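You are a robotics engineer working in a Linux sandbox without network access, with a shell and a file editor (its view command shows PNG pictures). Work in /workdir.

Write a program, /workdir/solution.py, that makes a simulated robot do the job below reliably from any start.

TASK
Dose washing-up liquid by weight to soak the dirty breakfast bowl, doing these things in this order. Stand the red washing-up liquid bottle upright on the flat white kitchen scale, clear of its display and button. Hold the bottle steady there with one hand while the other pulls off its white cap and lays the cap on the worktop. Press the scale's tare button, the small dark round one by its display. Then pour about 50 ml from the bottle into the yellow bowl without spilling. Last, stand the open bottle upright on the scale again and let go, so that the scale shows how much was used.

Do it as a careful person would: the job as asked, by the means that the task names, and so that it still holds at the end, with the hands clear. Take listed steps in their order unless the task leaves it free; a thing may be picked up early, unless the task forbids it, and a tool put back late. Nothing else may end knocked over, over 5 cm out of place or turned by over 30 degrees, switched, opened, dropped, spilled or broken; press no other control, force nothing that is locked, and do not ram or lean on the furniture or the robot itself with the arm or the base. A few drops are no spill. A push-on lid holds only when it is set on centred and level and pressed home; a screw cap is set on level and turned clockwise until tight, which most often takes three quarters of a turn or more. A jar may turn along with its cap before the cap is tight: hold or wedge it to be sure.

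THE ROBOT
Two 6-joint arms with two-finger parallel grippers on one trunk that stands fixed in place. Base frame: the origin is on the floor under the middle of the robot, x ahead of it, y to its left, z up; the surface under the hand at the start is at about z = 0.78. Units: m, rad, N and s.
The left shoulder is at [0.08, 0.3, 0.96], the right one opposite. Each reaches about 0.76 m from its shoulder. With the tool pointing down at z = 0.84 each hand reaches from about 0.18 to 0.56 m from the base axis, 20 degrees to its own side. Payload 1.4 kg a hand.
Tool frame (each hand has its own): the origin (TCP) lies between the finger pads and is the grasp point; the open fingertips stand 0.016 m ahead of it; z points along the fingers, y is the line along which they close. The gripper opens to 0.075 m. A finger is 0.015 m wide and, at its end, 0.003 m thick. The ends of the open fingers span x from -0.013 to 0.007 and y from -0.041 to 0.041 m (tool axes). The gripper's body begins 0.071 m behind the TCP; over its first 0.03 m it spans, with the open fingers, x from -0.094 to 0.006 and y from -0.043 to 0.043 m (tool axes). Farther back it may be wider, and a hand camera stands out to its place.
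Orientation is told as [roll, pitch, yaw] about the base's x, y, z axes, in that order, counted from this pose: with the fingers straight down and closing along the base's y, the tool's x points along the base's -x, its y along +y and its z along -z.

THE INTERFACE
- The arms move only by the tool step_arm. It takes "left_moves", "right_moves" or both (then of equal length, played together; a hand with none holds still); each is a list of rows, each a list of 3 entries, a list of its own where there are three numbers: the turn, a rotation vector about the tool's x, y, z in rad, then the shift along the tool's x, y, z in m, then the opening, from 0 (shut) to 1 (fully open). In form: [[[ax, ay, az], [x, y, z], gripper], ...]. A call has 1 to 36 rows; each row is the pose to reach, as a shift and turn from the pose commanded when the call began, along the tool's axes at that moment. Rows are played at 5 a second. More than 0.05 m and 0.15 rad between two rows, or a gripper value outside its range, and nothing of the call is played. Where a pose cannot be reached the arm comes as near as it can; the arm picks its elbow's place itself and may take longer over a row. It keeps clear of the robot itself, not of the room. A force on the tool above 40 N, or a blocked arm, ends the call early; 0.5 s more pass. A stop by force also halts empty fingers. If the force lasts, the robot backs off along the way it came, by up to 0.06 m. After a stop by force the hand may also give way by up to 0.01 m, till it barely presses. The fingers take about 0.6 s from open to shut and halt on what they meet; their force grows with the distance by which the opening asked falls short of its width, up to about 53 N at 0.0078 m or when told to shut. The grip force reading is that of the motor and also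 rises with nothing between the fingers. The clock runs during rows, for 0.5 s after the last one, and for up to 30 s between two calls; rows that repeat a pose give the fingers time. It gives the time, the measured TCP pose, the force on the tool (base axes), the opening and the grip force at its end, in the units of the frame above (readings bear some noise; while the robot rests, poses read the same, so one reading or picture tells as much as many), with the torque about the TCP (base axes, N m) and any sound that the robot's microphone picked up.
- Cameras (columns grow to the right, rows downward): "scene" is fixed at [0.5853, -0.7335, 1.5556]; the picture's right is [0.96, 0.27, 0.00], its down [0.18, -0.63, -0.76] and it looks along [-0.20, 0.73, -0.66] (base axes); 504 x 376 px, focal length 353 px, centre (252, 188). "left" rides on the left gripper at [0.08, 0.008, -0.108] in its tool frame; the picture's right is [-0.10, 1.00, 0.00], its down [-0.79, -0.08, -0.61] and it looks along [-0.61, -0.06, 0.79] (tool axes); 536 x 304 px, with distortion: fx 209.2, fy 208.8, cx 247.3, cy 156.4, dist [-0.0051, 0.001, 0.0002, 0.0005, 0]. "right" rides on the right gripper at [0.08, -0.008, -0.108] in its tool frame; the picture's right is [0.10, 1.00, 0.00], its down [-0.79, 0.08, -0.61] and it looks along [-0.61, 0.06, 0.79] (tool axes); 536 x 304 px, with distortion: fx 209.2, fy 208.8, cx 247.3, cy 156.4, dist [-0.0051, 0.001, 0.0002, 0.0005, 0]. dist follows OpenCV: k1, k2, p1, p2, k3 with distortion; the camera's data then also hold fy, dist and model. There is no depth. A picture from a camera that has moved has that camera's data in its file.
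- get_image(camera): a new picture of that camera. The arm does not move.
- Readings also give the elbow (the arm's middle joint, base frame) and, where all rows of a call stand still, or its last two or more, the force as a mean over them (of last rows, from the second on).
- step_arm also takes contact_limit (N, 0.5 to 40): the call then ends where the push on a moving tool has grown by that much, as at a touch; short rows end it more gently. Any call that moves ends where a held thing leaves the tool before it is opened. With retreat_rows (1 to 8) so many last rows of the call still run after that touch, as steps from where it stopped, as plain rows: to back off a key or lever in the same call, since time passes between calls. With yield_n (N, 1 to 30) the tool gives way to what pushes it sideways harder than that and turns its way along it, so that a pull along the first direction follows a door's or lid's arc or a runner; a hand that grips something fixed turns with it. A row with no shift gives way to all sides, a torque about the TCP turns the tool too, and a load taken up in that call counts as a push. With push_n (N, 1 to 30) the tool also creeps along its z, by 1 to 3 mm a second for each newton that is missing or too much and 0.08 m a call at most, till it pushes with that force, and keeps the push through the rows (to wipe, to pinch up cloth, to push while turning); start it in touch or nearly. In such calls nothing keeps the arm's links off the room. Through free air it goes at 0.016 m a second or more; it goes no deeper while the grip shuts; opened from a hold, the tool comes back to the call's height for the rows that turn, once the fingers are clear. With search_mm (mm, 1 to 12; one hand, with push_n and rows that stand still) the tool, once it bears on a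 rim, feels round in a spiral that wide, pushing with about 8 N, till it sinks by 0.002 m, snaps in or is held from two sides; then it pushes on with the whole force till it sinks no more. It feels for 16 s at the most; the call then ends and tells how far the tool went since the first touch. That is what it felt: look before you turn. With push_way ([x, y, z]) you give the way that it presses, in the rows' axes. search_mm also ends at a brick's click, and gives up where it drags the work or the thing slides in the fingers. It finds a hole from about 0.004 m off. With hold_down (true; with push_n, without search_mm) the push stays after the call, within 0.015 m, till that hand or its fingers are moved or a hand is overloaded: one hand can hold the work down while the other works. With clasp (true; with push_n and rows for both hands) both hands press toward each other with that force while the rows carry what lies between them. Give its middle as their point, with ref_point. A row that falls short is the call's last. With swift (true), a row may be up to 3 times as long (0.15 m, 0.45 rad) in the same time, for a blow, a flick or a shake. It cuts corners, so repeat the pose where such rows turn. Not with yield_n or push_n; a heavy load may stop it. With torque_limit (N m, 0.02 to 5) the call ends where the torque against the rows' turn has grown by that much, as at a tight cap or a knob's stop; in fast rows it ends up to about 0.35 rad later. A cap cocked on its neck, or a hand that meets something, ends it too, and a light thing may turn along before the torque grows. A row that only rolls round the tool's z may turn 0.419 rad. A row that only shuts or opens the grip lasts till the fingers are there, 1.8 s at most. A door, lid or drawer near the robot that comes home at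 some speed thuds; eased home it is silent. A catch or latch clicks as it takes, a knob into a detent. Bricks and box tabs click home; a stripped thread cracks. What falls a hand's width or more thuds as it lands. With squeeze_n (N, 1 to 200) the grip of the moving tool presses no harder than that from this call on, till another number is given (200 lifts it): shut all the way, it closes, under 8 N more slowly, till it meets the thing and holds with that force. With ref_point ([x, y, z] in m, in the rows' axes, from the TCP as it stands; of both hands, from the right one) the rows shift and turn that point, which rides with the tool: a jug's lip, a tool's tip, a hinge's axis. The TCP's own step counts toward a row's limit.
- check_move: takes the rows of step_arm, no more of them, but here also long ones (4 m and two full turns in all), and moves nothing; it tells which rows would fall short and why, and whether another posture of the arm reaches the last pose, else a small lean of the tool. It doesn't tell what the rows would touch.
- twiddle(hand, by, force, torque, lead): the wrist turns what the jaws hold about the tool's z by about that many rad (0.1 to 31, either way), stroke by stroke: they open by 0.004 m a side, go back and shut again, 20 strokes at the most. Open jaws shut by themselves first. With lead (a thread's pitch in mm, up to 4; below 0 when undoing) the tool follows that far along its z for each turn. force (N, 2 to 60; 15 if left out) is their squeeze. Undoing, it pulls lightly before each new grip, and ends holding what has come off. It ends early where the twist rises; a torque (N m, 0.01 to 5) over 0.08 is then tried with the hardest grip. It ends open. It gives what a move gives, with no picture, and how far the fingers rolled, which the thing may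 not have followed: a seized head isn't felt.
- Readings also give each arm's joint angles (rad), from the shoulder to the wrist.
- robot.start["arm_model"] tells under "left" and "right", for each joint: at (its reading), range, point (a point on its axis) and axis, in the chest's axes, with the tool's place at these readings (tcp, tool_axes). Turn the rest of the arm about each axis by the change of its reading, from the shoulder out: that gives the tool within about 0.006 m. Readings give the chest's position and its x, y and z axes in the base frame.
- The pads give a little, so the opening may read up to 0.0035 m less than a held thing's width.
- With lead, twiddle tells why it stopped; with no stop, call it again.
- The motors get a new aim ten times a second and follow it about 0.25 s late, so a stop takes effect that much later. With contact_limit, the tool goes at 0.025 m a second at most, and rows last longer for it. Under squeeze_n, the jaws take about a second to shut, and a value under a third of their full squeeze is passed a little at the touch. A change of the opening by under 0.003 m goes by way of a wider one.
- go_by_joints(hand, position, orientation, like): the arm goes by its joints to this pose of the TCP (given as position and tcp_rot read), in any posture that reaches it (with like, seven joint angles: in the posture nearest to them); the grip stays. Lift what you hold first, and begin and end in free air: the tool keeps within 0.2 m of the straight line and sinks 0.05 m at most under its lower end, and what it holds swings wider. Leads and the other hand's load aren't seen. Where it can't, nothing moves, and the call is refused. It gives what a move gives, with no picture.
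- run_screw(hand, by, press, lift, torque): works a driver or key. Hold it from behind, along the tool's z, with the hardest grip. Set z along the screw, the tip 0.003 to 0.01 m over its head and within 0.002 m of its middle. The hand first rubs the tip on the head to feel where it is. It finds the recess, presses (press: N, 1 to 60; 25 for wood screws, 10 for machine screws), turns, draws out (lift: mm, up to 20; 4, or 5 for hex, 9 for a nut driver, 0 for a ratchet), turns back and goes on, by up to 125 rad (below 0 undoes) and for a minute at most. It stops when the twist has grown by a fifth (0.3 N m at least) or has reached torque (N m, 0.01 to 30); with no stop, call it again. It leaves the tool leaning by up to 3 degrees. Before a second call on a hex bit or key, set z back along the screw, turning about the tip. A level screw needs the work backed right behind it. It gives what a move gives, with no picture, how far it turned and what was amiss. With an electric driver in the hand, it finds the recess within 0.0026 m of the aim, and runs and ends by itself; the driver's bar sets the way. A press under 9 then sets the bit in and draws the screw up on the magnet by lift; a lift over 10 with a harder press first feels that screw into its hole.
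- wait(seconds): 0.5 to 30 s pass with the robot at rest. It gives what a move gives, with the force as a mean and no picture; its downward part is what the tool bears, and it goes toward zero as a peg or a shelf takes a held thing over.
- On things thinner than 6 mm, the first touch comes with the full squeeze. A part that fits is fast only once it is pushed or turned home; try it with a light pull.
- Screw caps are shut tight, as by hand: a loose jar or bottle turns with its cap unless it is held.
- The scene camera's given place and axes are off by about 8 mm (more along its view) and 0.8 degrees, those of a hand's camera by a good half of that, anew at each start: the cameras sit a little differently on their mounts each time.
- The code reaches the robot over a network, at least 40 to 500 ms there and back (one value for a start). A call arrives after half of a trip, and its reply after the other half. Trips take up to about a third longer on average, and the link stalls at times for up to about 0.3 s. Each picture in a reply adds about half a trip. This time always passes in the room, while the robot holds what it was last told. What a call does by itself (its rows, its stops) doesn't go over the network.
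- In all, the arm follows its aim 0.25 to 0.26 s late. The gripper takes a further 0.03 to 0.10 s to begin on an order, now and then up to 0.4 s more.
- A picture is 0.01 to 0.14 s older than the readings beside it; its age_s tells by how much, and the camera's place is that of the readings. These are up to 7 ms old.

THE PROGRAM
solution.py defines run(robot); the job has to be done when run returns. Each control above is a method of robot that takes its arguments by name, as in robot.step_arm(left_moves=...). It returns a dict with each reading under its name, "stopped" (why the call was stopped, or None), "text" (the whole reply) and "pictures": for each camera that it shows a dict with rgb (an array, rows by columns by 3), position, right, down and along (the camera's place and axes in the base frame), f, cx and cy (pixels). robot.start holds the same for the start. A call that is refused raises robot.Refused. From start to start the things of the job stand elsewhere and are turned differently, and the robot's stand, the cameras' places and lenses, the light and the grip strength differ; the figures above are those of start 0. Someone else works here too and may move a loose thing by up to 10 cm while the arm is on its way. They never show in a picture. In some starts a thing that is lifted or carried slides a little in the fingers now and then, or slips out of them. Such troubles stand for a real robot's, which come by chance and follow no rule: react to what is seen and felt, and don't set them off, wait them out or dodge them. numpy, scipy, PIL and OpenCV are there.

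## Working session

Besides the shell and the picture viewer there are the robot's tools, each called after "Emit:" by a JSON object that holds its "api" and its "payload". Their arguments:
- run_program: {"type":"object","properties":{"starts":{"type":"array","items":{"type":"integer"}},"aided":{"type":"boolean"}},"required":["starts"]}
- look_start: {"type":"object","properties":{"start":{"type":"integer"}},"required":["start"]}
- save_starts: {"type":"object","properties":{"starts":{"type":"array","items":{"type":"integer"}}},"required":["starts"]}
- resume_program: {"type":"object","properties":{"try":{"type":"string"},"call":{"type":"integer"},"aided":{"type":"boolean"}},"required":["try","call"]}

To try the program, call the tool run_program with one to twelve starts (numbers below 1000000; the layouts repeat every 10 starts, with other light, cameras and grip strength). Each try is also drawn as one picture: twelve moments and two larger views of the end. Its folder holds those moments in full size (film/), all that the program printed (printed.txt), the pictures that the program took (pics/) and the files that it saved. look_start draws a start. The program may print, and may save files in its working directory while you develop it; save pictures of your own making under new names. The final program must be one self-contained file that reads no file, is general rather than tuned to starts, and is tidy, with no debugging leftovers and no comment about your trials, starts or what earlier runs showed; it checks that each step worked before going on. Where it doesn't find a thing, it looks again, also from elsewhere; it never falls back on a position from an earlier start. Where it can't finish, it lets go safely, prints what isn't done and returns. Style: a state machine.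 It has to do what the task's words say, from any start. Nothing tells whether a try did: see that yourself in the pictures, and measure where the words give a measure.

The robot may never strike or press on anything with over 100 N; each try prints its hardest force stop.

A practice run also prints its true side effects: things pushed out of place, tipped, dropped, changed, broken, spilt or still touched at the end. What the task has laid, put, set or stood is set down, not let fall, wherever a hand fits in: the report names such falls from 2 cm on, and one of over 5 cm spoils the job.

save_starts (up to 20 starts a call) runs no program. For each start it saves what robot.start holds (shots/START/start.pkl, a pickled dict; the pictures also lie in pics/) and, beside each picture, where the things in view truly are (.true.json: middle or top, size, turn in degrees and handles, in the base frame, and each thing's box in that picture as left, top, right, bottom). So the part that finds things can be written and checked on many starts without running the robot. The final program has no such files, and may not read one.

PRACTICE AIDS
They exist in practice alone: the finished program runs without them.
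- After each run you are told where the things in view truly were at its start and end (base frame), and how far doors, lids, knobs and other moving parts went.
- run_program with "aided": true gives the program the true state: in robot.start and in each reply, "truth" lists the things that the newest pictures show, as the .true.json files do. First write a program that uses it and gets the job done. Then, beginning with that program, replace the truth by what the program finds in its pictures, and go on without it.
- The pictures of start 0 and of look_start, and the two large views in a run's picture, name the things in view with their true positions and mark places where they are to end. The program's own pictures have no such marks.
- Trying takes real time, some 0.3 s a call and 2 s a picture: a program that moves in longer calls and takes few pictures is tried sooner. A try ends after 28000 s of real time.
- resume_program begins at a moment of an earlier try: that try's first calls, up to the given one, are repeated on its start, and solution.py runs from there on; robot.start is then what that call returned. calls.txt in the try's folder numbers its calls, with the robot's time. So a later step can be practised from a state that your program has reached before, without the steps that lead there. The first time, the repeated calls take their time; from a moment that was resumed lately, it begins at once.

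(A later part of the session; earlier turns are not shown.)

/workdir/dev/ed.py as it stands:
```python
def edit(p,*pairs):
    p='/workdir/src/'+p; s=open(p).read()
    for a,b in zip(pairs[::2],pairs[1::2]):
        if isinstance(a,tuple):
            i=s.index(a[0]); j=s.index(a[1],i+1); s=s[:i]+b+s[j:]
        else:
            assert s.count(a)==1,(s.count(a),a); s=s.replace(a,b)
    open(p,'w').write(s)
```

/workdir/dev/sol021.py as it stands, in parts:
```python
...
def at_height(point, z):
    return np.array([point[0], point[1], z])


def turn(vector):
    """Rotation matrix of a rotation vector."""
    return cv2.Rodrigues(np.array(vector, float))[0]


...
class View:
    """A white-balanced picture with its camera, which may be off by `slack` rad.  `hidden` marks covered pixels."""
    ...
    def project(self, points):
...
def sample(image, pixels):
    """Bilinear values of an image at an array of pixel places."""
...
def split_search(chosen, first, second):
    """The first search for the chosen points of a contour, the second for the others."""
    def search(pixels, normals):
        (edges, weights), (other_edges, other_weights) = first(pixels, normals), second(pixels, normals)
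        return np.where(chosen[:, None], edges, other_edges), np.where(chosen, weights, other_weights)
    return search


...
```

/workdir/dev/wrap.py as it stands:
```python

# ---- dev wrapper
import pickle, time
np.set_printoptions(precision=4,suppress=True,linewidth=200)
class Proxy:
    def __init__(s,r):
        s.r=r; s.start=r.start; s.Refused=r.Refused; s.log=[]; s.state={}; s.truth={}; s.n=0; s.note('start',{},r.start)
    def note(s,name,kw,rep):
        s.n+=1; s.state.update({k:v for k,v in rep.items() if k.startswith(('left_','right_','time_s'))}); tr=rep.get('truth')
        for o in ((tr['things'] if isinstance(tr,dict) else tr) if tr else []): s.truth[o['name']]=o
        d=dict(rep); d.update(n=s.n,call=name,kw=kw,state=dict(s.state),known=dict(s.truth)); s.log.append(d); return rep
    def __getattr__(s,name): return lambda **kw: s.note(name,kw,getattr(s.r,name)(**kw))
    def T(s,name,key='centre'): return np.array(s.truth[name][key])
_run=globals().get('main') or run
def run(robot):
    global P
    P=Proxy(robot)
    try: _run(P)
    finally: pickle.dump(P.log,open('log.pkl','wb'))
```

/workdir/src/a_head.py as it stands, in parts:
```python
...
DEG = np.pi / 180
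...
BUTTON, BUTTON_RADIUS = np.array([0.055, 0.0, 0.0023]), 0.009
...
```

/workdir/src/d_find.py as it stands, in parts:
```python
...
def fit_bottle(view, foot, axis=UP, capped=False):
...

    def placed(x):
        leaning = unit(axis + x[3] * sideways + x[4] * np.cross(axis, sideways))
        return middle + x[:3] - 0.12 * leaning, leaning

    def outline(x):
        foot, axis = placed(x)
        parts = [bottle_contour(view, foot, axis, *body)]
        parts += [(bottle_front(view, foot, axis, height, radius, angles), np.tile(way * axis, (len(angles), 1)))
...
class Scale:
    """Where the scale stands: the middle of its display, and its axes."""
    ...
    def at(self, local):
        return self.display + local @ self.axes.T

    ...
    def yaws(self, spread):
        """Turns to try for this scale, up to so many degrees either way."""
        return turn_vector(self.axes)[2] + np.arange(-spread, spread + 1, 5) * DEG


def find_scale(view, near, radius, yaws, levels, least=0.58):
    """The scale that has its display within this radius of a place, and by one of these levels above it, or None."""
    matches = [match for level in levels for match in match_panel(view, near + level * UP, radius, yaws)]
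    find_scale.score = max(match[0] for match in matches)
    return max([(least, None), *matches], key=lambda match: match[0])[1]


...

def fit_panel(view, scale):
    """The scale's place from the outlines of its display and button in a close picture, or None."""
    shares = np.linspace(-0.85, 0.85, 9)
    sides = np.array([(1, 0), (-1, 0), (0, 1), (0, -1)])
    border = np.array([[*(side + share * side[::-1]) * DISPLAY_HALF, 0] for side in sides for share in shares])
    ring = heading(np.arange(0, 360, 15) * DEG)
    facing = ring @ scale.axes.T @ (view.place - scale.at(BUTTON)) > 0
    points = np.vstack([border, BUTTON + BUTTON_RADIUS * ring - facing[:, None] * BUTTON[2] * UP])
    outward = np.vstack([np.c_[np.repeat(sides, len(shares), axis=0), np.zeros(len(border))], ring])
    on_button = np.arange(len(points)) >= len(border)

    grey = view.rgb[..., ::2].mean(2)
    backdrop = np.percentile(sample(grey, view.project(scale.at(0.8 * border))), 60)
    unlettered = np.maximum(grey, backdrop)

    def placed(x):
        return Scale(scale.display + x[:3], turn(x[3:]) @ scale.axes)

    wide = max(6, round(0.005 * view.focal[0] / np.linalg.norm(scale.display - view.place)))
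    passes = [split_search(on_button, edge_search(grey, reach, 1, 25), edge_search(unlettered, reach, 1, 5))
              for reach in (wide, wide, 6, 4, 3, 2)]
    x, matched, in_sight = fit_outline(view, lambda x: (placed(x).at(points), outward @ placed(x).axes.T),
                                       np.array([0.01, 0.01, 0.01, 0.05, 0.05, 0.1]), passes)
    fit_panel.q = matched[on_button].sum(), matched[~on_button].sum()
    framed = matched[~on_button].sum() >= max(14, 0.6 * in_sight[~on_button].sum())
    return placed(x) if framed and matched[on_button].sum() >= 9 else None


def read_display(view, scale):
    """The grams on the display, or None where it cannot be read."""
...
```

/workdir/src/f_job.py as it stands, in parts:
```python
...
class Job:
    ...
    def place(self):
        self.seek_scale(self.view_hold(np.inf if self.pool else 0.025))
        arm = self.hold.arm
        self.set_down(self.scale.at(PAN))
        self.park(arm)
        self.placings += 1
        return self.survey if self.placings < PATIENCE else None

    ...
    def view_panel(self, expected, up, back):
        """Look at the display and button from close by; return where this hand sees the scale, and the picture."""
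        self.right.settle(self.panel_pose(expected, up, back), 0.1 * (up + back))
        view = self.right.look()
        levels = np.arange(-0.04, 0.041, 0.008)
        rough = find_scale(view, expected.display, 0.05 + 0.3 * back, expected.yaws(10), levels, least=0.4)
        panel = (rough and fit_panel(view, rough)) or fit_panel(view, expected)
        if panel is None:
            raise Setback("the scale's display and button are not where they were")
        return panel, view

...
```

View /workdir/dev/a.png

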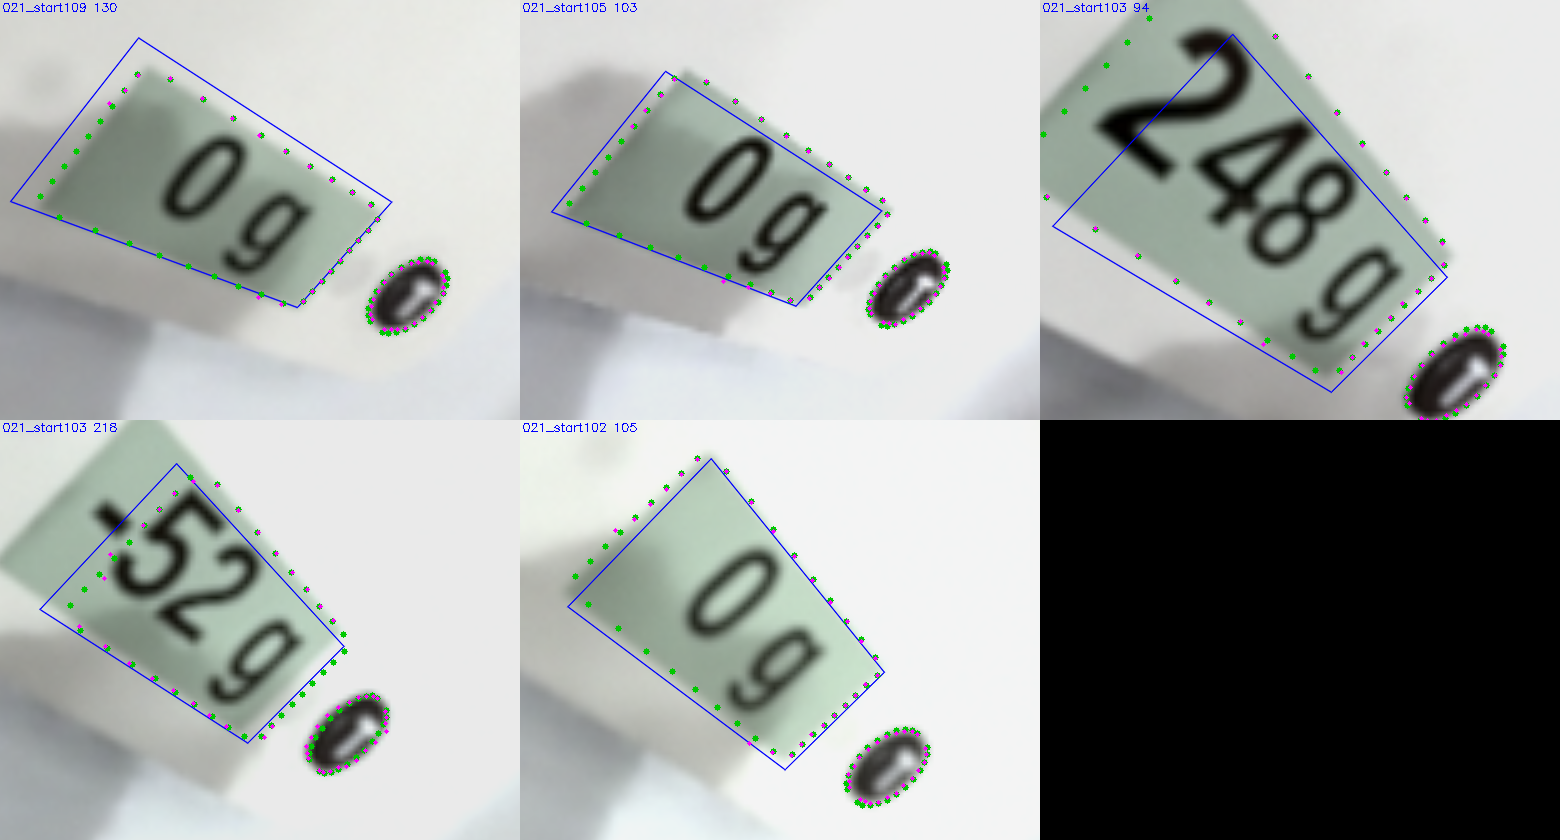

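```bash
cd /workdir; python3 - <<'E'
exec(open('/workdir/dev/ed.py').read())
edit('d_find.py',
'''def fit_panel(view, scale):
    """The scale's place from the outlines of its display and button in a close picture, or None."""
''','''def find_panel(view, expected, radius):
    """The scale as a close picture shows it, with its display within this radius of where it is expected, or None."""
    rough = [find_scale(view, expected.display, radius, expected.yaws(10), [level], least=0.4)
             for level in np.arange(-0.04, 0.041, 0.008)]
    return max([fit_panel(view, scale) for scale in (expected, *rough) if scale], key=lambda fit: fit[0])[1]


def fit_panel(view, scale):
    """How many edges the outlines of the display and the button meet, and the scale's place."""
''',
('    grey = view.rgb[..., ::2].mean(2)\n    backdrop','    passes = [split_search(on_button'),
'''    def placed(x):
        return Scale(scale.display + x[:3], turn(x[3:]) @ scale.axes)

    wide = max(6, round(0.005 * view.focal[0] / np.linalg.norm(scale.display - view.place)))
    grey = view.rgb[..., ::2].mean(2)
    unlettered = cv2.morphologyEx(grey, cv2.MORPH_CLOSE, cv2.getStructuringElement(cv2.MORPH_ELLIPSE, (2 * wide - 1,) * 2))
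''',
'''    return placed(x) if framed and matched[on_button].sum() >= 9 else None
''','''    return (matched.sum(), placed(x)) if framed and matched[on_button].sum() >= 9 else (0, None)
''')
edit('f_job.py',
('        levels = np.arange(-0.04, 0.041, 0.008)\n','        if panel is None:'),
'''        panel = find_panel(view, expected, 0.05 + 0.3 * back)
''')
E
cat > dev/t70.py <<'E'
exec(open('/workdir/dev/ld.py').read())
import re,collections
from multiprocessing import Pool
cv2.setNumThreads(1)
A=[(r,i,vd,e,res) for r,i,s,vd,e,res,tb in pickle.load(open('/tmp/panel.pkl','rb'))]; prev=None
for r,i,s,vd,rough,res in pickle.load(open('/tmp/panel21.pkl','rb')):
    far=np.linalg.norm((vd['tool'][0]-res[0])[:2])>.115
    A.append((r,i,vd,(at_height(res[0],.8)+[.008,-.006,0],np.zeros(3)) if far else prev,res)); prev=res
def f(j):
    run,i,vd,exp,res=A[j]
    v=View.__new__(View); v.__dict__=vd; b,r=exp; R=turn(r*DEG); e=Scale(b-R@BUTTON,R); t=time.time()
    p=find_panel(v,e,.07); t=time.time()-t
    if p is None: return run,i,None
    fit_panel(v,p); old=[l.split()[3] for l in v.notes if 'read_display' in l]; new=None
    if old and (j%2 or run[:3]=='021'): new=read_display(v,p); new=(old[0],new,round(read_display.q[2][0],2),round(read_display.q[2][0]-read_display.q[1][0],3))
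    return run,i,tuple(map(int,fit_panel.q)),None if res is None else round(np.linalg.norm(p.at(BUTTON)-res[0])*1e3,1),new,t
with Pool(2) as P: O=P.map(f,range(len(A)))
print(collections.Counter(o[2] and o[2][1] for o in O).most_common(),np.mean([o[-1] for o in O]))
for o in O:
    if o[2] is None or o[2][1]<30 or (o[3] or 0)>2.5 or (o[4] and (o[4][0]!=str(o[4][1]) or o[4][2]<.76)): print(*o[:-1])
E
time python3 dev/t70.py
```

```text
[(34, 88), (33, 63), (31, 58), (35, 57), (32, 52), (30, 14), (36, 6), (27, 4), (28, 3), (26, 3), (25, 3), (23, 2), (29, 2)] 0.6659498040105255
020_start69 108 (24, 34) 2.9 ('0', 0, 0.91, 0.017)
020_start65 94 (24, 32) 6.3 None
020_start63 90 (24, 31) 5.7 None
020_start63 195 (24, 32) 5.6 None
020_start62 110 (24, 30) 6.2 None
020_start62 229 (24, 32) 10.1 None
020_start61 91 (24, 31) 3.4 None
020_start61 198 (24, 31) 5.4 None
020_start60 86 (24, 31) 14.8 None
020_start60 89 (22, 28) 0.8 None
020_start60 105 (24, 23) 1.8 None
020_start60 197 (24, 31) 9.4 None
020_start59 199 (24, 34) 3.7 None
020_start59 327 (24, 33) 6.0 None
020_start58 84 (24, 33) 2.9 None
020_start58 87 (23, 26) None None
020_start58 95 (20, 27) 0.2 None
020_start58 106 (24, 27) 0.9 None
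020_start58 108 (24, 27) 1.1 ('0', 0, 0.9, 0.018)
020_start58 228 (24, 31) 6.8 None
020_start58 230 (24, 25) None None
020_start58 235 (24, 33) 9.8 None
020_start58 237 (24, 27) None None
020_start58 244 (24, 26) None None
020_start58 249 (24, 31) 5.3 None
020_start58 251 (23, 25) 5.2 ('None', None, 0.66, 0.024)
020_start58 257 (24, 23) 3.6 ('None', None, 0.65, 0.02)
020_start54 89 (24, 30) 3.6 None
020_start54 103 (24, 33) 3.1 None
020_start54 196 (24, 31) 2.7 None
020_start50 89 (24, 33) 5.5 None
020_start50 193 (24, 31) 5.5 None
020_start50 266 (24, 31) 6.9 None
020_start48 86 (24, 31) 5.9 None
020_start48 198 (24, 31) 4.4 None
020_start31 108 (24, 33) 3.1 None
020_start31 199 (24, 29) 0.3 None
019_start56 87 (24, 31) 2.8 None
019_start53 92 (24, 32) 7.3 None
019_start53 103 (24, 36) 2.8 ('0', 0, 0.92, 0.019)
019_start53 105 (24, 36) 2.6 None
019_start53 247 (24, 32) 8.2 None
019_start52 265 (24, 32) 6.9 None
019_start51 105 (24, 31) 4.9 None
019_start38 95 (24, 31) 13.1 None
019_start38 207 (24, 32) 8.2 None
019_start38 212 (24, 35) 2.7 None
018_start7 87 (24, 28) 0.9 None
018_start7 195 (24, 30) 6.2 None
018_start49 93 (24, 33) 3.9 None
018_start49 198 (24, 32) 3.2 None
018_start47 202 (24, 31) 3.3 None
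018_start46 90 (24, 31) 9.5 None
018_start46 104 (24, 35) 2.8 ('0', 0, 0.94, 0.016)
018_start46 201 (24, 31) 9.8 None
018_start45 203 (24, 32) 2.7 None
018_start42 88 (24, 32) 3.0 None
018_start37 89 (24, 31) 2.9 None
018_start37 102 (24, 34) 2.8 None
018_start34 94 (24, 29) 0.5 None
018_start22 88 (23, 26) 4.3 None
017_start8 86 (24, 31) 6.1 None
017_start8 194 (24, 31) 9.6 None
017_start43 196 (24, 31) 4.6 None
017_start43 200 (24, 35) 2.8 ('-50', -50, 0.89, 0.018)
017_start40 87 (24, 31) 2.6 None
017_start40 196 (24, 31) 5.3 None
017_start39 192 (24, 34) 3.1 None
017_start36 114 (24, 31) 9.5 None
021_start118 84 (24, 31) 4.5 None
021_start110 84 (24, 31) 10.5 None
021_start110 190 (24, 32) 8.6 None
021_start110 195 (24, 33) 4.5 ('-50', -50, 0.86, 0.023)
021_start109 117 (24, 32) 4.0 None
021_start109 229 (24, 33) 3.4 None
021_start108 90 (23, 30) 8.2 None
021_start108 202 (24, 33) 7.8 None
021_start107 104 (24, 35) 4.9 ('0', 0, 0.87, 0.026)
021_start106 89 (24, 32) 6.3 None
021_start106 101 (24, 34) 2.6 ('0', 0, 0.88, 0.025)
021_start106 198 (24, 31) 4.4 None
021_start105 92 (24, 25) 0.5 None
021_start105 103 (24, 33) 3.3 ('0', 0, 0.91, 0.02)
021_start105 208 (24, 33) 3.9 None
021_start105 210 (24, 30) 1.5 ('-51', -51, 0.74, 0.032)
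021_start105 213 (24, 32) 1.1 ('-51', -51, 0.75, 0.02)
021_start104 103 (24, 34) 3.4 ('0', 0, 0.88, 0.025)
021_start103 91 (24, 34) 5.5 None
021_start103 105 (24, 34) 3.3 ('0', 0, 0.88, 0.021)
021_start103 216 (24, 31) 3.8 None
021_start103 218 (23, 35) 12.2 ('None', -52, 0.82, 0.024)
021_start102 92 (23, 34) 6.4 None
021_start102 105 (24, 34) 3.6 ('0', 0, 0.86, 0.029)
021_start102 198 (24, 34) 4.1 None
021_start102 200 (23, 28) 0.4 ('-52', -52, 0.82, 0.029)
021_start101 201 (24, 33) 2.9 None
021_start100 86 (24, 33) 2.6 None
021_start100 100 (23, 35) 3.7 ('0', 0, 0.9, 0.017)
021_start100 195 (24, 33) 3.3 None
021_start100 200 (24, 34) 3.4 ('-48', -48, 0.87, 0.016)
real	2m54.974s
user	5m39.005s
sys	0m1.264s
```

```bash
cd /workdir; python3 - <<'E'
exec(open('/workdir/dev/ed.py').read())
edit('d_find.py',
'''    unlettered = cv2.morphologyEx(grey, cv2.MORPH_CLOSE, cv2.getStructuringElement(cv2.MORPH_ELLIPSE, (2 * wide - 1,) * 2))
''','''    backdrop = np.percentile(sample(grey, view.project(scale.at(0.8 * border))), 60)
    shaded = cv2.morphologyEx(grey, cv2.MORPH_CLOSE, np.ones((wide | 1, wide | 1)))
    unlettered = np.maximum(grey, np.minimum(shaded, backdrop))
''')
E
time python3 dev/t70.py
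```

```text
[(36, 296), (35, 36), (34, 7), (33, 3), (32, 2), (27, 2), (25, 2), (26, 2), (31, 2), (28, 1), (29, 1), (24, 1)] 0.6525031727804265
020_start69 217 (24, 36) 4.9 None
020_start65 203 (24, 36) 4.5 None
020_start63 90 (24, 36) 2.7 None
020_start63 195 (24, 36) 5.7 None
020_start62 110 (24, 36) 4.6 None
020_start62 229 (24, 36) 7.8 None
020_start61 91 (24, 36) 5.3 None
020_start61 198 (24, 36) 5.9 None
020_start60 86 (24, 36) 6.5 None
020_start60 197 (24, 36) 8.8 None
020_start59 88 (24, 36) 4.1 None
020_start59 327 (24, 36) 3.2 None
020_start58 87 (24, 27) None None
020_start58 92 (24, 36) 2.7 None
020_start58 95 (22, 28) 0.5 None
020_start58 106 (24, 29) 1.0 None
020_start58 108 (24, 27) 0.2 ('0', 0, 0.92, 0.017)
020_start58 228 (24, 36) 5.8 None
020_start58 230 (24, 25) None None
020_start58 235 (24, 36) 6.1 None
020_start58 237 (23, 26) None None
020_start58 242 (24, 36) 6.5 None
020_start58 244 (24, 26) None None
020_start58 249 (24, 36) 6.5 None
020_start58 251 (24, 25) 4.4 ('None', None, 0.68, 0.024)
020_start58 257 (24, 24) 3.4 ('None', None, 0.66, 0.02)
020_start50 89 (24, 36) 5.7 None
020_start50 193 (24, 36) 3.8 None
020_start50 266 (24, 36) 4.6 None
020_start48 86 (24, 36) 7.8 None
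020_start48 198 (24, 36) 6.0 None
020_start31 91 (24, 36) 4.9 None
020_start31 199 (24, 36) 5.5 None
019_start55 94 (24, 36) 3.2 None
019_start55 211 (24, 36) 3.7 None
019_start55 297 (24, 36) 3.8 None
019_start53 247 (24, 36) 4.4 None
019_start52 145 (24, 36) 3.5 None
019_start52 265 (24, 36) 4.2 None
019_start51 105 (24, 36) 2.8 None
019_start51 224 (24, 36) 5.4 None
019_start38 95 (24, 36) 7.3 None
019_start38 207 (24, 36) 7.6 None
018_start7 87 (24, 36) 4.6 None
018_start49 93 (24, 36) 4.8 None
018_start49 198 (24, 36) 3.6 None
018_start47 92 (24, 36) 3.4 None
018_start47 202 (24, 36) 4.0 None
018_start46 90 (24, 36) 3.2 None
018_start45 95 (24, 36) 3.3 None
018_start45 203 (24, 36) 4.3 None
018_start42 88 (24, 36) 4.1 None
018_start42 198 (24, 36) 4.1 None
018_start41 227 (24, 36) 5.0 None
018_start22 88 (23, 36) 4.2 None
018_start22 201 (24, 36) 5.3 None
017_start9 89 (24, 36) 5.1 None
017_start8 86 (24, 36) 6.9 None
017_start8 194 (24, 36) 4.9 None
017_start43 196 (24, 36) 3.8 None
017_start40 196 (24, 36) 5.6 None
017_start39 87 (24, 36) 2.8 None
021_start118 84 (24, 36) 5.2 None
021_start118 193 (24, 36) 6.1 None
021_start110 84 (24, 36) 5.9 None
021_start110 190 (24, 36) 8.8 None
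021_start110 195 (24, 36) 3.0 ('-50', -50, 0.86, 0.021)
021_start108 90 (24, 36) 3.5 None
021_start108 107 (24, 36) 3.2 ('0', 0, 0.88, 0.025)
021_start108 202 (24, 36) 6.2 None
021_start107 90 (24, 36) 2.7 None
021_start107 104 (24, 35) 5.1 ('0', 0, 0.88, 0.027)
021_start107 197 (24, 36) 4.0 None
021_start106 89 (24, 36) 5.7 None
021_start106 198 (24, 36) 7.8 None
021_start105 103 (24, 35) 2.7 ('0', 0, 0.91, 0.018)
021_start105 210 (24, 36) 1.8 ('-51', -51, 0.74, 0.032)
021_start105 213 (24, 34) 0.8 ('-51', -51, 0.74, 0.018)
021_start104 103 (24, 35) 3.7 ('0', 0, 0.88, 0.025)
021_start104 224 (24, 36) 5.7 None
021_start103 91 (24, 36) 4.8 None
021_start103 105 (24, 36) 3.3 ('0', 0, 0.88, 0.022)
021_start103 216 (24, 36) 6.2 None
021_start103 218 (24, 36) 12.8 ('None', -52, 0.81, 0.024)
021_start102 92 (23, 36) 9.0 None
021_start102 105 (24, 35) 5.2 ('0', 0, 0.86, 0.028)
021_start102 198 (24, 36) 9.8 None
021_start101 92 (24, 36) 5.4 None
021_start101 201 (24, 36) 7.0 None
021_start100 86 (24, 36) 2.7 None
021_start100 100 (24, 35) 4.8 ('0', 0, 0.91, 0.021)
021_start100 195 (24, 36) 4.2 None
021_start100 200 (24, 35) 2.8 ('-48', -48, 0.86, 0.011)
real	2m49.968s
user	5m32.521s
sys	0m2.738s
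```

```bash
cd /workdir && ls dev src && cat dev/trace.py && cat dev/mkfinal.sh && cat dev/mk2.sh && cat dev/ed.py
```

```text
dev:
a.png
am.py
b.png
bot2.py
bot3.py
cam.py
e1.py
e2.py
e3.py
e4.py
e5.py
e6.py
e7.py
ed.py
fake.py
flow.py
g1.py
inject.py
kin.py
ld.py
lib0.py
mk.sh
mk2.sh
mkfinal.sh
mont.py
ov0.png
ov12.png
ov18.png
ov2.py
ov6.png
overview.py
plan.py
slips.py
sol012.py
sol016.py
sol017.py
sol018.py
sol019.py
sol020.py
sol021.py
sv.py
t1.py
t10.py
t11.py
t12.py
t13.py
t14.py
t15.py
t16.py
t17.py
t18.py
t19.py
t2.py
t20.py
t21.py
t22.py
t23.py
t24.py
t25.py
t26.py
t27.py
t28.py
t29.py
t3.py
t30.py
t31.py
t32.py
t33.py
t34.py
t35.py
t36.py
t37.py
t38.py
t39.py
t4.py
t40.py
t41.py
t5.py
t50.py
t51.py
t52.py
t53.py
t54.py
t55.py
t56.py
t57.py
t58.py
t6.py
t60.py
t61.py
t62.py
t63.py
t64.py
t65.py
t66.py
t67.py
t68.py
t69.py
t7.py
t70.py
t8.py
t9.py
tr.sh
trace.py
vis.py
wrap.py
x1.py
x_head.py

src:
a_head.py
b_geom.py
c_view.py
d_find.py
e_arm.py
f_job.py

# ---- dev tracing
import functools
_tf=open('trace.txt','w',buffering=1)
def _f(a,n=3,k=1): return ' '.join(f'{x*k:.{n}f}' for x in np.ravel(a))
def TR(*a): print(f"#{P.n-1} t={P.state.get('time_s',0):.0f}",*a,file=_tf)
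def _tb():
    o=P.truth.get('washing-up liquid bottle'); c=P.truth.get('washing-up liquid cap')
    return '' if not o else f"| B {_f(o['centre'])} {o['tilt']}d z{o['foot_top_z'][0]}"+(f" C {_f(c['centre'])} {c['tilt']}d" if c and _state[0] in('uncap','lay_cap','recover') else '')
_state=['']
def _wrap_state(n):
    f=getattr(Job,n)
    @functools.wraps(f)
    def g(self):
        _state[0]=n; TR('==',n.upper(),_tb()); r=f(self)
        if n=='survey':
            TR('  bottle',_f(self.bottle),'bowl',_f(self.bowl),'pan',_f(self.scale.at(PAN)),'yaw',round(turn_vector(self.scale.axes)[2]/DEG), *(('true bowl',_f(P.T('breakfast bowl')),'scale',_f(P.T('kitchen scale'))) if 'kitchen scale' in P.truth and 'breakfast bowl' in P.truth else ()))
        return r
    setattr(Job,n,g)
for _n in 'prepare survey check_scale fetch place steady uncap lay_cap release tare lift carry_to_bowl dose put_back weigh clear recover pick_up_cap stand_up'.split():
    if hasattr(Job,_n): _wrap_state(_n)
def _wrap(n,fmt):
    f=globals()[n]
    def g(*a,**k):
        t=time.process_time(); r=f(*a,**k); TR(' ',n,'None' if r is None else fmt(r,*a),_q(n),f'({time.process_time()-t:.1f}s)'); return r
    globals()[n]=g
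def _q(n):
    q=getattr(globals()[{'find_bottle':'fit_bottle'}.get(n,n)],'q' if n!='find_scale' else 'score',None)
    return '' if q is None else 'q '+_f(np.hstack(list(q)) if isinstance(q,(tuple,list)) else q,4).replace('.0000','')
_wrap('find_bottle',lambda r,*a:_f(r[0]+.105*r[1])+' lean '+_f(r[1][:2]/DEG,1)); _wrap('find_bowl',lambda r,*a:_f(r))
for _n in('find_scale','fit_panel'): _wrap(_n,lambda r,*a:_f(r.at(BUTTON))+' rot '+_f(turn_vector(r.axes)/DEG,0))
_wrap('bottle_pivot',lambda r,*a:round(r/DEG,1)); _wrap('bottle_shift',lambda r,*a:_f(r)); _wrap('read_display',lambda r,*a:r); _wrap('pool_volume',lambda r,*a:round(r,1)); _wrap('axes_by_neck',lambda r,*a:''); _wrap('fit_mount',lambda r,*a:_f(r,1,1e3))
_play=play
def play(ways,**kw):
    try: r=_play(ways,**kw); return r
    except BaseException as e: r='EXC '+str(e); raise
    finally:
        extra=[l for l in P.log[-1].get('text','').splitlines() if not l.startswith(('left_','right_','chest','time','heard')) and 'allow' not in l]
        for a,w in ways.items(): TR(f'   {a.side[0]} {len(w)}r',_f(a.position),'cmd',_f(a.commanded[0]-a.position,0,1e3),f'gap {a.gap*1e3:.1f}',_tb(),r,*extra)
_dip=Job.dip
def _d(self): TR('  DIP',round(self.tilt/DEG,2)); _dip(self)
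Job.dip=_d
_Setback_init=Setback.__init__
def _si(self,*a): _Setback_init(self,*a); TR('SETBACK',*a)
Setback.__init__=_si
cd /workdir; cat src/*.py | grep -v '^ *[a-z_]*\.\(q\|dbg\|score\) \?= \?' > solution.py; python3 -m py_compile solution.py; wc -l solution.py; date
cd /workdir; cat src/*.py $1 dev/wrap.py > solution.py; python3 -m py_compile solution.py; date
def edit(p,*pairs):
    p='/workdir/src/'+p; s=open(p).read()
    for a,b in zip(pairs[::2],pairs[1::2]):
        if isinstance(a,tuple):
            i=s.index(a[0]); j=s.index(a[1],i+1); s=s[:i]+b+s[j:]
        else:
            assert s.count(a)==1,(s.count(a),a); s=s.replace(a,b)
    open(p,'w').write(s)
```

```bash
cd /workdir && wc -l src/*.py && cat src/f_job.py | head -420
```

```text
   43 src/a_head.py
  140 src/b_geom.py
  172 src/c_view.py
  381 src/d_find.py
  352 src/e_arm.py
  480 src/f_job.py
 1568 total
# ---------------------------------------------------------------- the job

class Job:
    """The state machine.  Each state is a method that returns the next state; a setback leads to `recover`."""

    def __init__(self, robot):
        self.robot, self.readings = robot, dict(robot.start)
        self.left, self.right = self.arms = [Arm(robot, side, self.readings) for side in ("left", "right")]
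        self.left.other, self.right.other = self.right, self.left
        self.bottle = self.bowl = self.scale = None  # the bottle's foot, the bowl's rim, a Scale
        self.scene_error = np.zeros(3)
        self.hold = self.pour = None
        self.uncapped = self.cap_laid = self.tared = self.dosed = False
        self.used = None  # grams, where the scale has shown them since the last pour
        self.pool = self.pool_error = 0.0  # millilitres as the camera sees them, and what the scale adds to that
        self.tilt = FIRST_TILT
        self.setbacks = self.placings = 0
        self.finished = False

    def run(self):
        state = self.prepare
        while state:
            try:
                state = state()
            except (Setback, self.robot.Refused) as trouble:
                print(f"Setback in {state.__name__}: {trouble}")
                self.setbacks += 1
                state = self.recover if self.setbacks <= PATIENCE + 2 else None
        steps = (("stand the bottle on the scale", self.uncapped or self.on_pan()), ("pull off the cap", self.uncapped),
                 ("lay the cap on the worktop", self.cap_laid), ("tare the scale", self.tared),
                 (f"pour {DOSE} ml", self.dosed), ("weigh the open bottle, with the hands clear", self.finished))
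        undone = [step for step, done in steps if not done]
        print("Not done: " + "; ".join(undone) + "." if undone else f"Done: the scale shows that {self.used} g were used.")

    # States, in the order in which they come.

    def prepare(self):
        for arm in self.arms:
            arm.rise(WORKTOP + 0.26)
            arm.go(arm.lookout(25 * DEG))
            arm.look()
        for arm in self.arms:
            arm.go(arm.lookout())
        return self.survey

    def survey(self):
        """Find the three things with the arms out of the way, and go on with the first step that is still open."""
        missing = [self.seek_bottle, self.seek_bowl, self.seek_scale]
        scale_unsure = False
        for view in self.overviews():
            scale_unsure |= self.seek_scale in missing and not view.fixed
            missing = [seek for seek in missing if not seek(view)]
            if not missing:
                return self.check_scale if scale_unsure else self.next_step()
        raise Setback("the bottle, the bowl or the scale cannot be found")

    def check_scale(self):
        """A hand's camera tells a distant place only roughly, so look at the scale from close by."""
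        self.scale = Scale(at_height(self.face_panel().display, SCALE_TOP), self.scale.axes)
        self.park_both()
        return self.next_step()

    def next_step(self):
        if self.tared and not self.pool:
            return self.lift
        if not self.on_pan():
            return self.fetch
        if not self.uncapped:
            return self.steady
        return self.weigh if self.tared else self.tare

    def fetch(self):
        nearer = min(self.arms, key=lambda arm: np.linalg.norm(self.bottle - arm.model.root))
        self.pick_up(nearer, self.bottle[2] + 0.06)
        return self.place

    def place(self):
        self.seek_scale(self.view_hold(np.inf if self.pool else 0.025))
        arm = self.hold.arm
        self.set_down(self.scale.at(PAN))
        self.park(arm)
        self.placings += 1
        return self.survey if self.placings < PATIENCE else None

    def steady(self):
        self.take_hold(self.left, STEADYING)
        if not self.on_pan():
            raise Setback("the bottle has left the middle of the scale")
        return self.uncap

    def uncap(self):
        """Pull and rock the cap harder and harder, while the holding hand keeps the bottle down on the scale."""
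        holding = self.left.pose
        self.left.go(holding, lift=-1.5)
        self.take_hold(self.right, UNCAPPING)
        pulling, heard = self.right.pose, ""
        for pull, rock in ((5, 0), (6, 3), (6, -3), (7, 5), (7, -5), (8, 8), (8, -8)):
            rocked = pulling[0], pulling[1] @ turn([0, 0, rock * DEG])
            with suppress(Blocked):
                heard += play({self.left: self.left.way_through([holding], 2.5 - pull, 0.02),
                               self.right: self.right.way_through([rocked], pull, 0.004 * pull)})
            parted = (self.right.position - pulling[0] - self.left.position + holding[0])[2] > 0.018
            if parted:
                break
        self.uncapped = parted and ("pop" in heard or self.right.holds(CAP_WIDTH))
        play({self.left: self.left.way_through([holding], -1.5, 0.015),
              self.right: self.right.way_through([(pulling[0] + 0.05 * parted * UP, pulling[1])], 0, 0.015)})
        if not self.uncapped:
            raise Setback("the cap did not come off")
        self.right.back_off(0.1)
        return self.lay_cap

    def lay_cap(self):
        arm = self.right
        self.check_grip(arm, CAP_WIDTH, "cap")
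        spot, axes = self.place_for_cap()
        arm.travel((spot + 0.1 * UP, axes), self.obstacles(arm))
        arm.slide((spot + 0.025 * UP, axes))
        arm.touch_down(at_height(arm.position, spot[2] - 0.03))
        self.check_grip(arm, CAP_WIDTH, "cap")
        arm.let_go(0.7)
        self.cap_laid = True
        arm.slide((spot + 0.1 * UP, axes))
        return self.release

    def release(self):
        self.left.let_go()
        self.left.back_off()
        self.park_both()
        return self.tare

    def tare(self):
        arm = self.right
        panel, _ = self.view_panel(self.face_panel(), 0.022, 0.012)
        arm.settle(self.panel_pose(panel, 0.012))
        heard = arm.touch_down(self.panel_pose(panel, -0.015)[0], 0.005)
        touching = arm.pose
        for push in (2, 3, 4.5):
            if "click" not in heard:
                heard = arm.go(touching, lift=-push, stride=0.015)
        arm.go(touching, self.panel_pose(panel, 0.03))
        grams = self.read_scale(panel)
        self.tared = "click" in heard if grams is None else -3 < grams < 10
        if not self.tared:
            raise Setback("the scale does not show zero")
        return self.lift

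    def lift(self):
        self.pick_up(self.right, self.bowl[2] + 0.04)
        return self.carry_to_bowl

    def carry_to_bowl(self):
        """Bring the bottle over the bowl, half tipped, and the other hand's camera to where it sees into the bowl."""
        self.seek_bowl(self.view_hold())
        pour = Pour.plan(self.hold, self.bowl)
        self.left.grip(0.0)
        watching = pour.watch_pose(self.left)
        self.right.slide(pour.pose(0))
        self.view_hold()
        self.hold.view_pivot()
        self.pour = pour
        self.right.go(*[pour.pose(tilt * DEG) for tilt in (15, 30, 45, 60)])
        self.left.travel(watching, self.obstacles(self.left))
        return self.dose

    def dose(self):
        """Pour in short dips, deeper or shallower so that each gives a few millilitres, and measure in between."""
        self.gauge()
        if self.used is not None:
            self.pool_error, self.used = self.used - self.pool, None
        self.right.go(self.pour.pose(65 * DEG), self.pour.pose(self.tilt - DIP[-1]))
        while self.pool + self.pool_error < DOSE - 2:
            if self.tilt > 120 * DEG:
                raise Setback("nothing more comes out of the bottle")
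            before = self.pool
            self.dip()
            self.gauge()
            self.tilt += DEG * (2 if self.pool < 0.5 else np.interp(self.pool - before, [1, 4, 10], [0.7, 0.3, -0.7]))
        self.dosed = True
        return self.put_back

    def put_back(self):
        self.stop_pouring()
        return self.place

    def weigh(self):
        grams = self.read_scale(self.face_panel())
        if grams is None:
            raise Setback("the display cannot be read")
        self.used = -grams
        self.dosed = self.used >= DOSE - DOSE_TOLERANCE
        return self.clear if self.dosed else self.lift

    def clear(self):
        self.park_both()
        self.finished = True
        return None

    def recover(self):
        """Put down what the hands hold and draw them back; then look afresh, or give up after too many setbacks."""
        if self.hold and self.hold.arm.gap > 0.02:
            self.stop_pouring()
            self.set_down(self.bottle)
        self.hold = self.pour = None
        if self.uncapped and self.right.holds(CAP_WIDTH):
            self.lay_cap()
        for arm in self.arms:
            arm.load = 0.0
            if gap_between(np.r_[arm.position, 0.03][None], bottle_spheres(self.bottle)) < 0:
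                arm.let_go()
                arm.back_off()
        self.park_both()
        return self.survey if self.setbacks <= PATIENCE else None

    # Looking.

    def scene(self, subject=None):
        """A picture from the fixed camera.  The arms, or their parts in front of a subject, are marked as hidden."""
        view = View(self.robot.get_image(camera="scene")["pictures"]["scene"], fixed=True).moved(self.scene_error)
        for arm in self.arms:
            view.hide_spheres(arm.spheres, subject)
        return view

    def overviews(self):
        """Pictures of the worktop from one place after another."""
        yield self.scene()
        for inward in (-50, 25, 0, 45, -25):
            for arm in self.arms:
                arm.go(arm.lookout(inward * DEG, 60 * DEG))
            yield self.scene()
            if inward > -50:
                yield from (arm.look() for arm in self.arms)

    def seek_bottle(self, view):
        found = find_bottle(view, WORKSPACE + 0.01 * UP, WORKSPACE_RADIUS)
        if found:
            view.hide_spheres(bottle_spheres(*found))
            foot = found[0] + 0.1 * (found[1] - UP)
            raised = self.scale and (np.abs(self.scale.offset(view.placed(foot, SCALE_TOP), SCALE_MIDDLE)) < SCALE_HALF).all()
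            self.bottle = view.placed(foot, SCALE_TOP if raised else WORKTOP, self.bottle)
        return found is not None

    def seek_bowl(self, view):
        rim = find_bowl(view, WORKSPACE, WORKSPACE_RADIUS) if self.bowl is None else find_bowl(view, self.bowl, 0.18)
        if rim is not None:
            self.bowl = view.placed(rim, WORKTOP + BOWL_HEIGHT, self.bowl)
        return rim is not None

    def seek_scale(self, view):
        """Where the bottle or an arm hides the panel of a scale already found, it is taken to stand as it did."""
        known, levels = self.scale and self.scale.display, [0] if view.fixed else np.arange(-0.06, 0.061, 0.02)
        if self.scale:
            scale = find_scale(view, known, 0.16, self.scale.yaws(40), levels)
        else:
            scale = find_scale(view, at_height(WORKSPACE, SCALE_TOP), 0.4, np.arange(-180, 180, 10) * DEG, levels)
        if scale:
            self.scale = Scale(view.placed(scale.display, SCALE_TOP, known), scale.axes)
            return True
        panel = np.vstack([BUTTON + 0.015 * heading(np.arange(0, 360, 60) * DEG), np.outer([-0.02, 0, 0.02], [1, 0, 0])])
        return view.fixed and self.scale is not None and not view.shows(view.project(self.scale.at(panel))).all()

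    def on_pan(self):
        return self.scale is not None and np.abs(self.scale.offset(self.bottle, PAN)).max() < 0.033

    def place_for_cap(self):
        """The right hand's pose for laying the cap on a bare spot near the scale, on the robot's side of it."""
        arm, obstacles, view = self.right, self.obstacles(self.right), self.scene()
        patch = grid(*[np.arange(-0.03, 0.031, 0.005)] * 2, [-0.016]).reshape(-1, 3)

        def option(angle, dip):
            outward = heading(angle) @ self.scale.axes
            beside = SCALE_MIDDLE + outward / (np.abs(outward[:2]) / (SCALE_HALF + 0.07)).max()
            spot = at_height(self.scale.at(beside), WORKTOP + 0.016)
            axes = aim(arm.model.bearing(spot), dip)
            colour = np.log(sample(view.rgb, view.project(spot + patch)) + 20)
            clutter = np.ptp(colour, axis=1).mean() + 0.2 * colour.std()
            strain = arm.strain([(spot + z * UP, axes) for z in (0, 0.1)], UNCAPPING.gap, obstacles, 0, 0.04)
            return strain + dip + 2 * clutter + abs(angle - np.pi), (spot, axes)

        return easiest([option(angle * DEG, dip * DEG) for angle in range(110, 251, 10) for dip in range(52, 90, 6)],
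                       "lay the cap down")

    def panel_pose(self, panel, up=0.0, back=0.0):
        """The right hand's pose with its shut fingertips this far above and behind the tare button.

        As it draws back it also goes to the left, which keeps the whole display in its camera's picture.
        """
        yaw = self.right.model.bearing(panel.at(BUTTON))
        axes = aim(yaw, 38 * DEG, 60 * DEG)
        return panel.at(BUTTON) - axes @ FINGERTIP + turn([0, 0, yaw]) @ [-back, min(back / 2, 0.025), up], axes

    def face_panel(self):
        self.right.grip(0.0)
        self.right.travel(self.panel_pose(self.scale, 0.085, 0.12), self.obstacles(self.right))
        return self.view_panel(self.scale, 0.085, 0.12)[0]

    def view_panel(self, expected, up, back):
        """Look at the display and button from close by; return where this hand sees the scale, and the picture."""
        self.right.settle(self.panel_pose(expected, up, back), 0.1 * (up + back))
        view = self.right.look()
        panel = find_panel(view, expected, 0.05 + 0.3 * back)
        if panel is None:
            raise Setback("the scale's display and button are not where they were")
        return panel, view

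    def read_scale(self, panel):
        """The grams on the display once two pictures agree on them, or None."""
        seen = []
        for up, back in ((0.04, 0.03), (0.055, 0.05), (0.045, 0.04), (0.065, 0.07)):
            panel, view = self.view_panel(panel, up, back)
            seen.append(read_display(view, panel))
            if seen[-1] is not None and seen[-1] in seen[:-1]:
                return seen[-1]
        return None

    def gauge(self):
        """Look into the bowl: follow it where it is not under the lip, and measure the pool."""
        for _ in range(3):
            view = self.pour.watch(self.left)
            rim = None if view is None else find_bowl(view, self.bowl, 0.13)
            pool = None if rim is None else pool_volume(view, rim)
            if pool is not None:
                break
            self.wait(1)
        else:
            raise Setback("the bowl cannot be seen under the bottle")
        self.pool, astray = pool, np.linalg.norm((rim - self.bowl)[:2])
        if astray > 0.055:
            raise Setback("the bowl is not where it was")
        if astray > 0.012:
            self.bowl = self.pour.rim = at_height(rim, self.bowl[2])

    # Handling.

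    def wait(self, seconds):
        self.readings.update(self.robot.wait(seconds=seconds))

    def obstacles(self, arm, with_bottle=True):
        bottle = bottle_spheres(*self.hold.bottle()) if self.hold else bottle_spheres(self.bottle)
        return np.vstack([arm.other.spheres, bowl_spheres(self.bowl)] + [bottle] * with_bottle)

    def park(self, arm):
        if np.linalg.norm(arm.position - arm.lookout()[0]) > 0.02:
            arm.travel(arm.lookout(), self.obstacles(arm))

    def park_both(self):
        """Draw both arms back; where the right one is hemmed in, the left one goes first."""
        with suppress(Setback):
            self.park(self.right)
        self.park(self.left)
        self.park(self.right)

    def take_hold(self, arm, style):
        """Come up to the standing bottle, looking at it anew at each stage, and close on its body or its cap."""
        obstacles = self.obstacles(arm, with_bottle=False)
        grasp = Grasp.plan(arm, self.bottle, style, obstacles)
        foot, axis, planned, by_cap = self.bottle, UP, self.bottle, style is UNCAPPING

        def look_again():
            found = find_bottle(arm.look(foot + 0.17 * UP), foot, 0.12, axis, capped=by_cap)
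            if found is None or np.linalg.norm((found[0] + 0.12 * found[1] - planned)[:2]) > 0.06:
                raise Setback("the bottle is not where it was")
            return found

        arm.travel(grasp.viewpoint(arm, foot, 0.14, 0.25, obstacles), self.obstacles(arm))
        arm.grip(style.gap / FULL_GAP)
        foot, axis = look_again()
        arm.slide(grasp.viewpoint(arm, foot, 0.1, 0.16, obstacles), 0.03)
        foot, axis = look_again()
        for back in (0.065, 0.036, 0.036, 0.036):
            aimed = grasp.pose(foot, axis, back)
            arm.settle(aimed, 0.06 * back)
            foot, axis = look_again()
            miss = (grasp.pose(foot, axis, back)[0] - aimed[0]) * [1, 1, 1 if by_cap else 0.4]
            if back < 0.05 and np.linalg.norm(miss) < 0.005:
                break
        else:
            raise Setback("the pictures do not agree on where the bottle is")
        arm.settle(grasp.pose(foot, axis), stride=0.01)
        arm.grip(0.0)
        if not arm.holds(style.width):
            raise Setback(f"the {arm.side} hand missed its grip")
        self.correct(arm)
        return grasp

    def correct(self, arm):
        """A hand has met the bottle.  Unless the bottle was moved, that tells how far the fixed camera errs."""
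        error = at_height(arm.position - self.bottle, 0)
        unmoved = np.linalg.norm(error) < 0.02
        if not unmoved:
            shift = bottle_shift(self.scene(arm.position), self.bottle, UP, capped=not self.uncapped)
            unmoved = shift is not None and np.linalg.norm(shift) < 0.013
        self.bottle = self.bottle + error
        if unmoved:
            self.scene_error, self.bowl = self.scene_error + error, self.bowl + error
            self.scale = Scale(self.scale.display + error, self.scale.axes)

    def pick_up(self, arm, height):
        grasp = self.take_hold(arm, CARRYING)
        self.hold = Hold(arm, grasp, self.bottle)
        self.view_hold()
        arm.load = BOTTLE_WEIGHT_N
        position, axes = arm.pose
        arm.slide((position + (height - self.bottle[2]) * UP, axes), 0.012)

    @staticmethod
    def check_grip(arm, width=BOTTLE_WIDTH, thing="bottle"):
        if not arm.holds(width):
            raise Setback(f"the {thing} has slipped from the fingers")

    def view_hold(self, leeway=0.025):
        """Feel and see how far the bottle has slid down in the fingers; return the picture, with the bottle hidden."""
        hold, view = self.hold, self.scene(self.hold.arm.position)
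        shift = bottle_shift(view, *hold.bottle(), capped=not self.uncapped)
        sag = None if shift is None else shift[0]
        if hold.sag is None:
            hold.sag = sag or 0.0
        elif sag is not None and sag - hold.sag > 0.017:
            hold.seen_height = min(hold.height + sag - hold.sag, 0.158)
        if hold.height > CARRYING.height + leeway or hold.arm.gap < 0.02:
```

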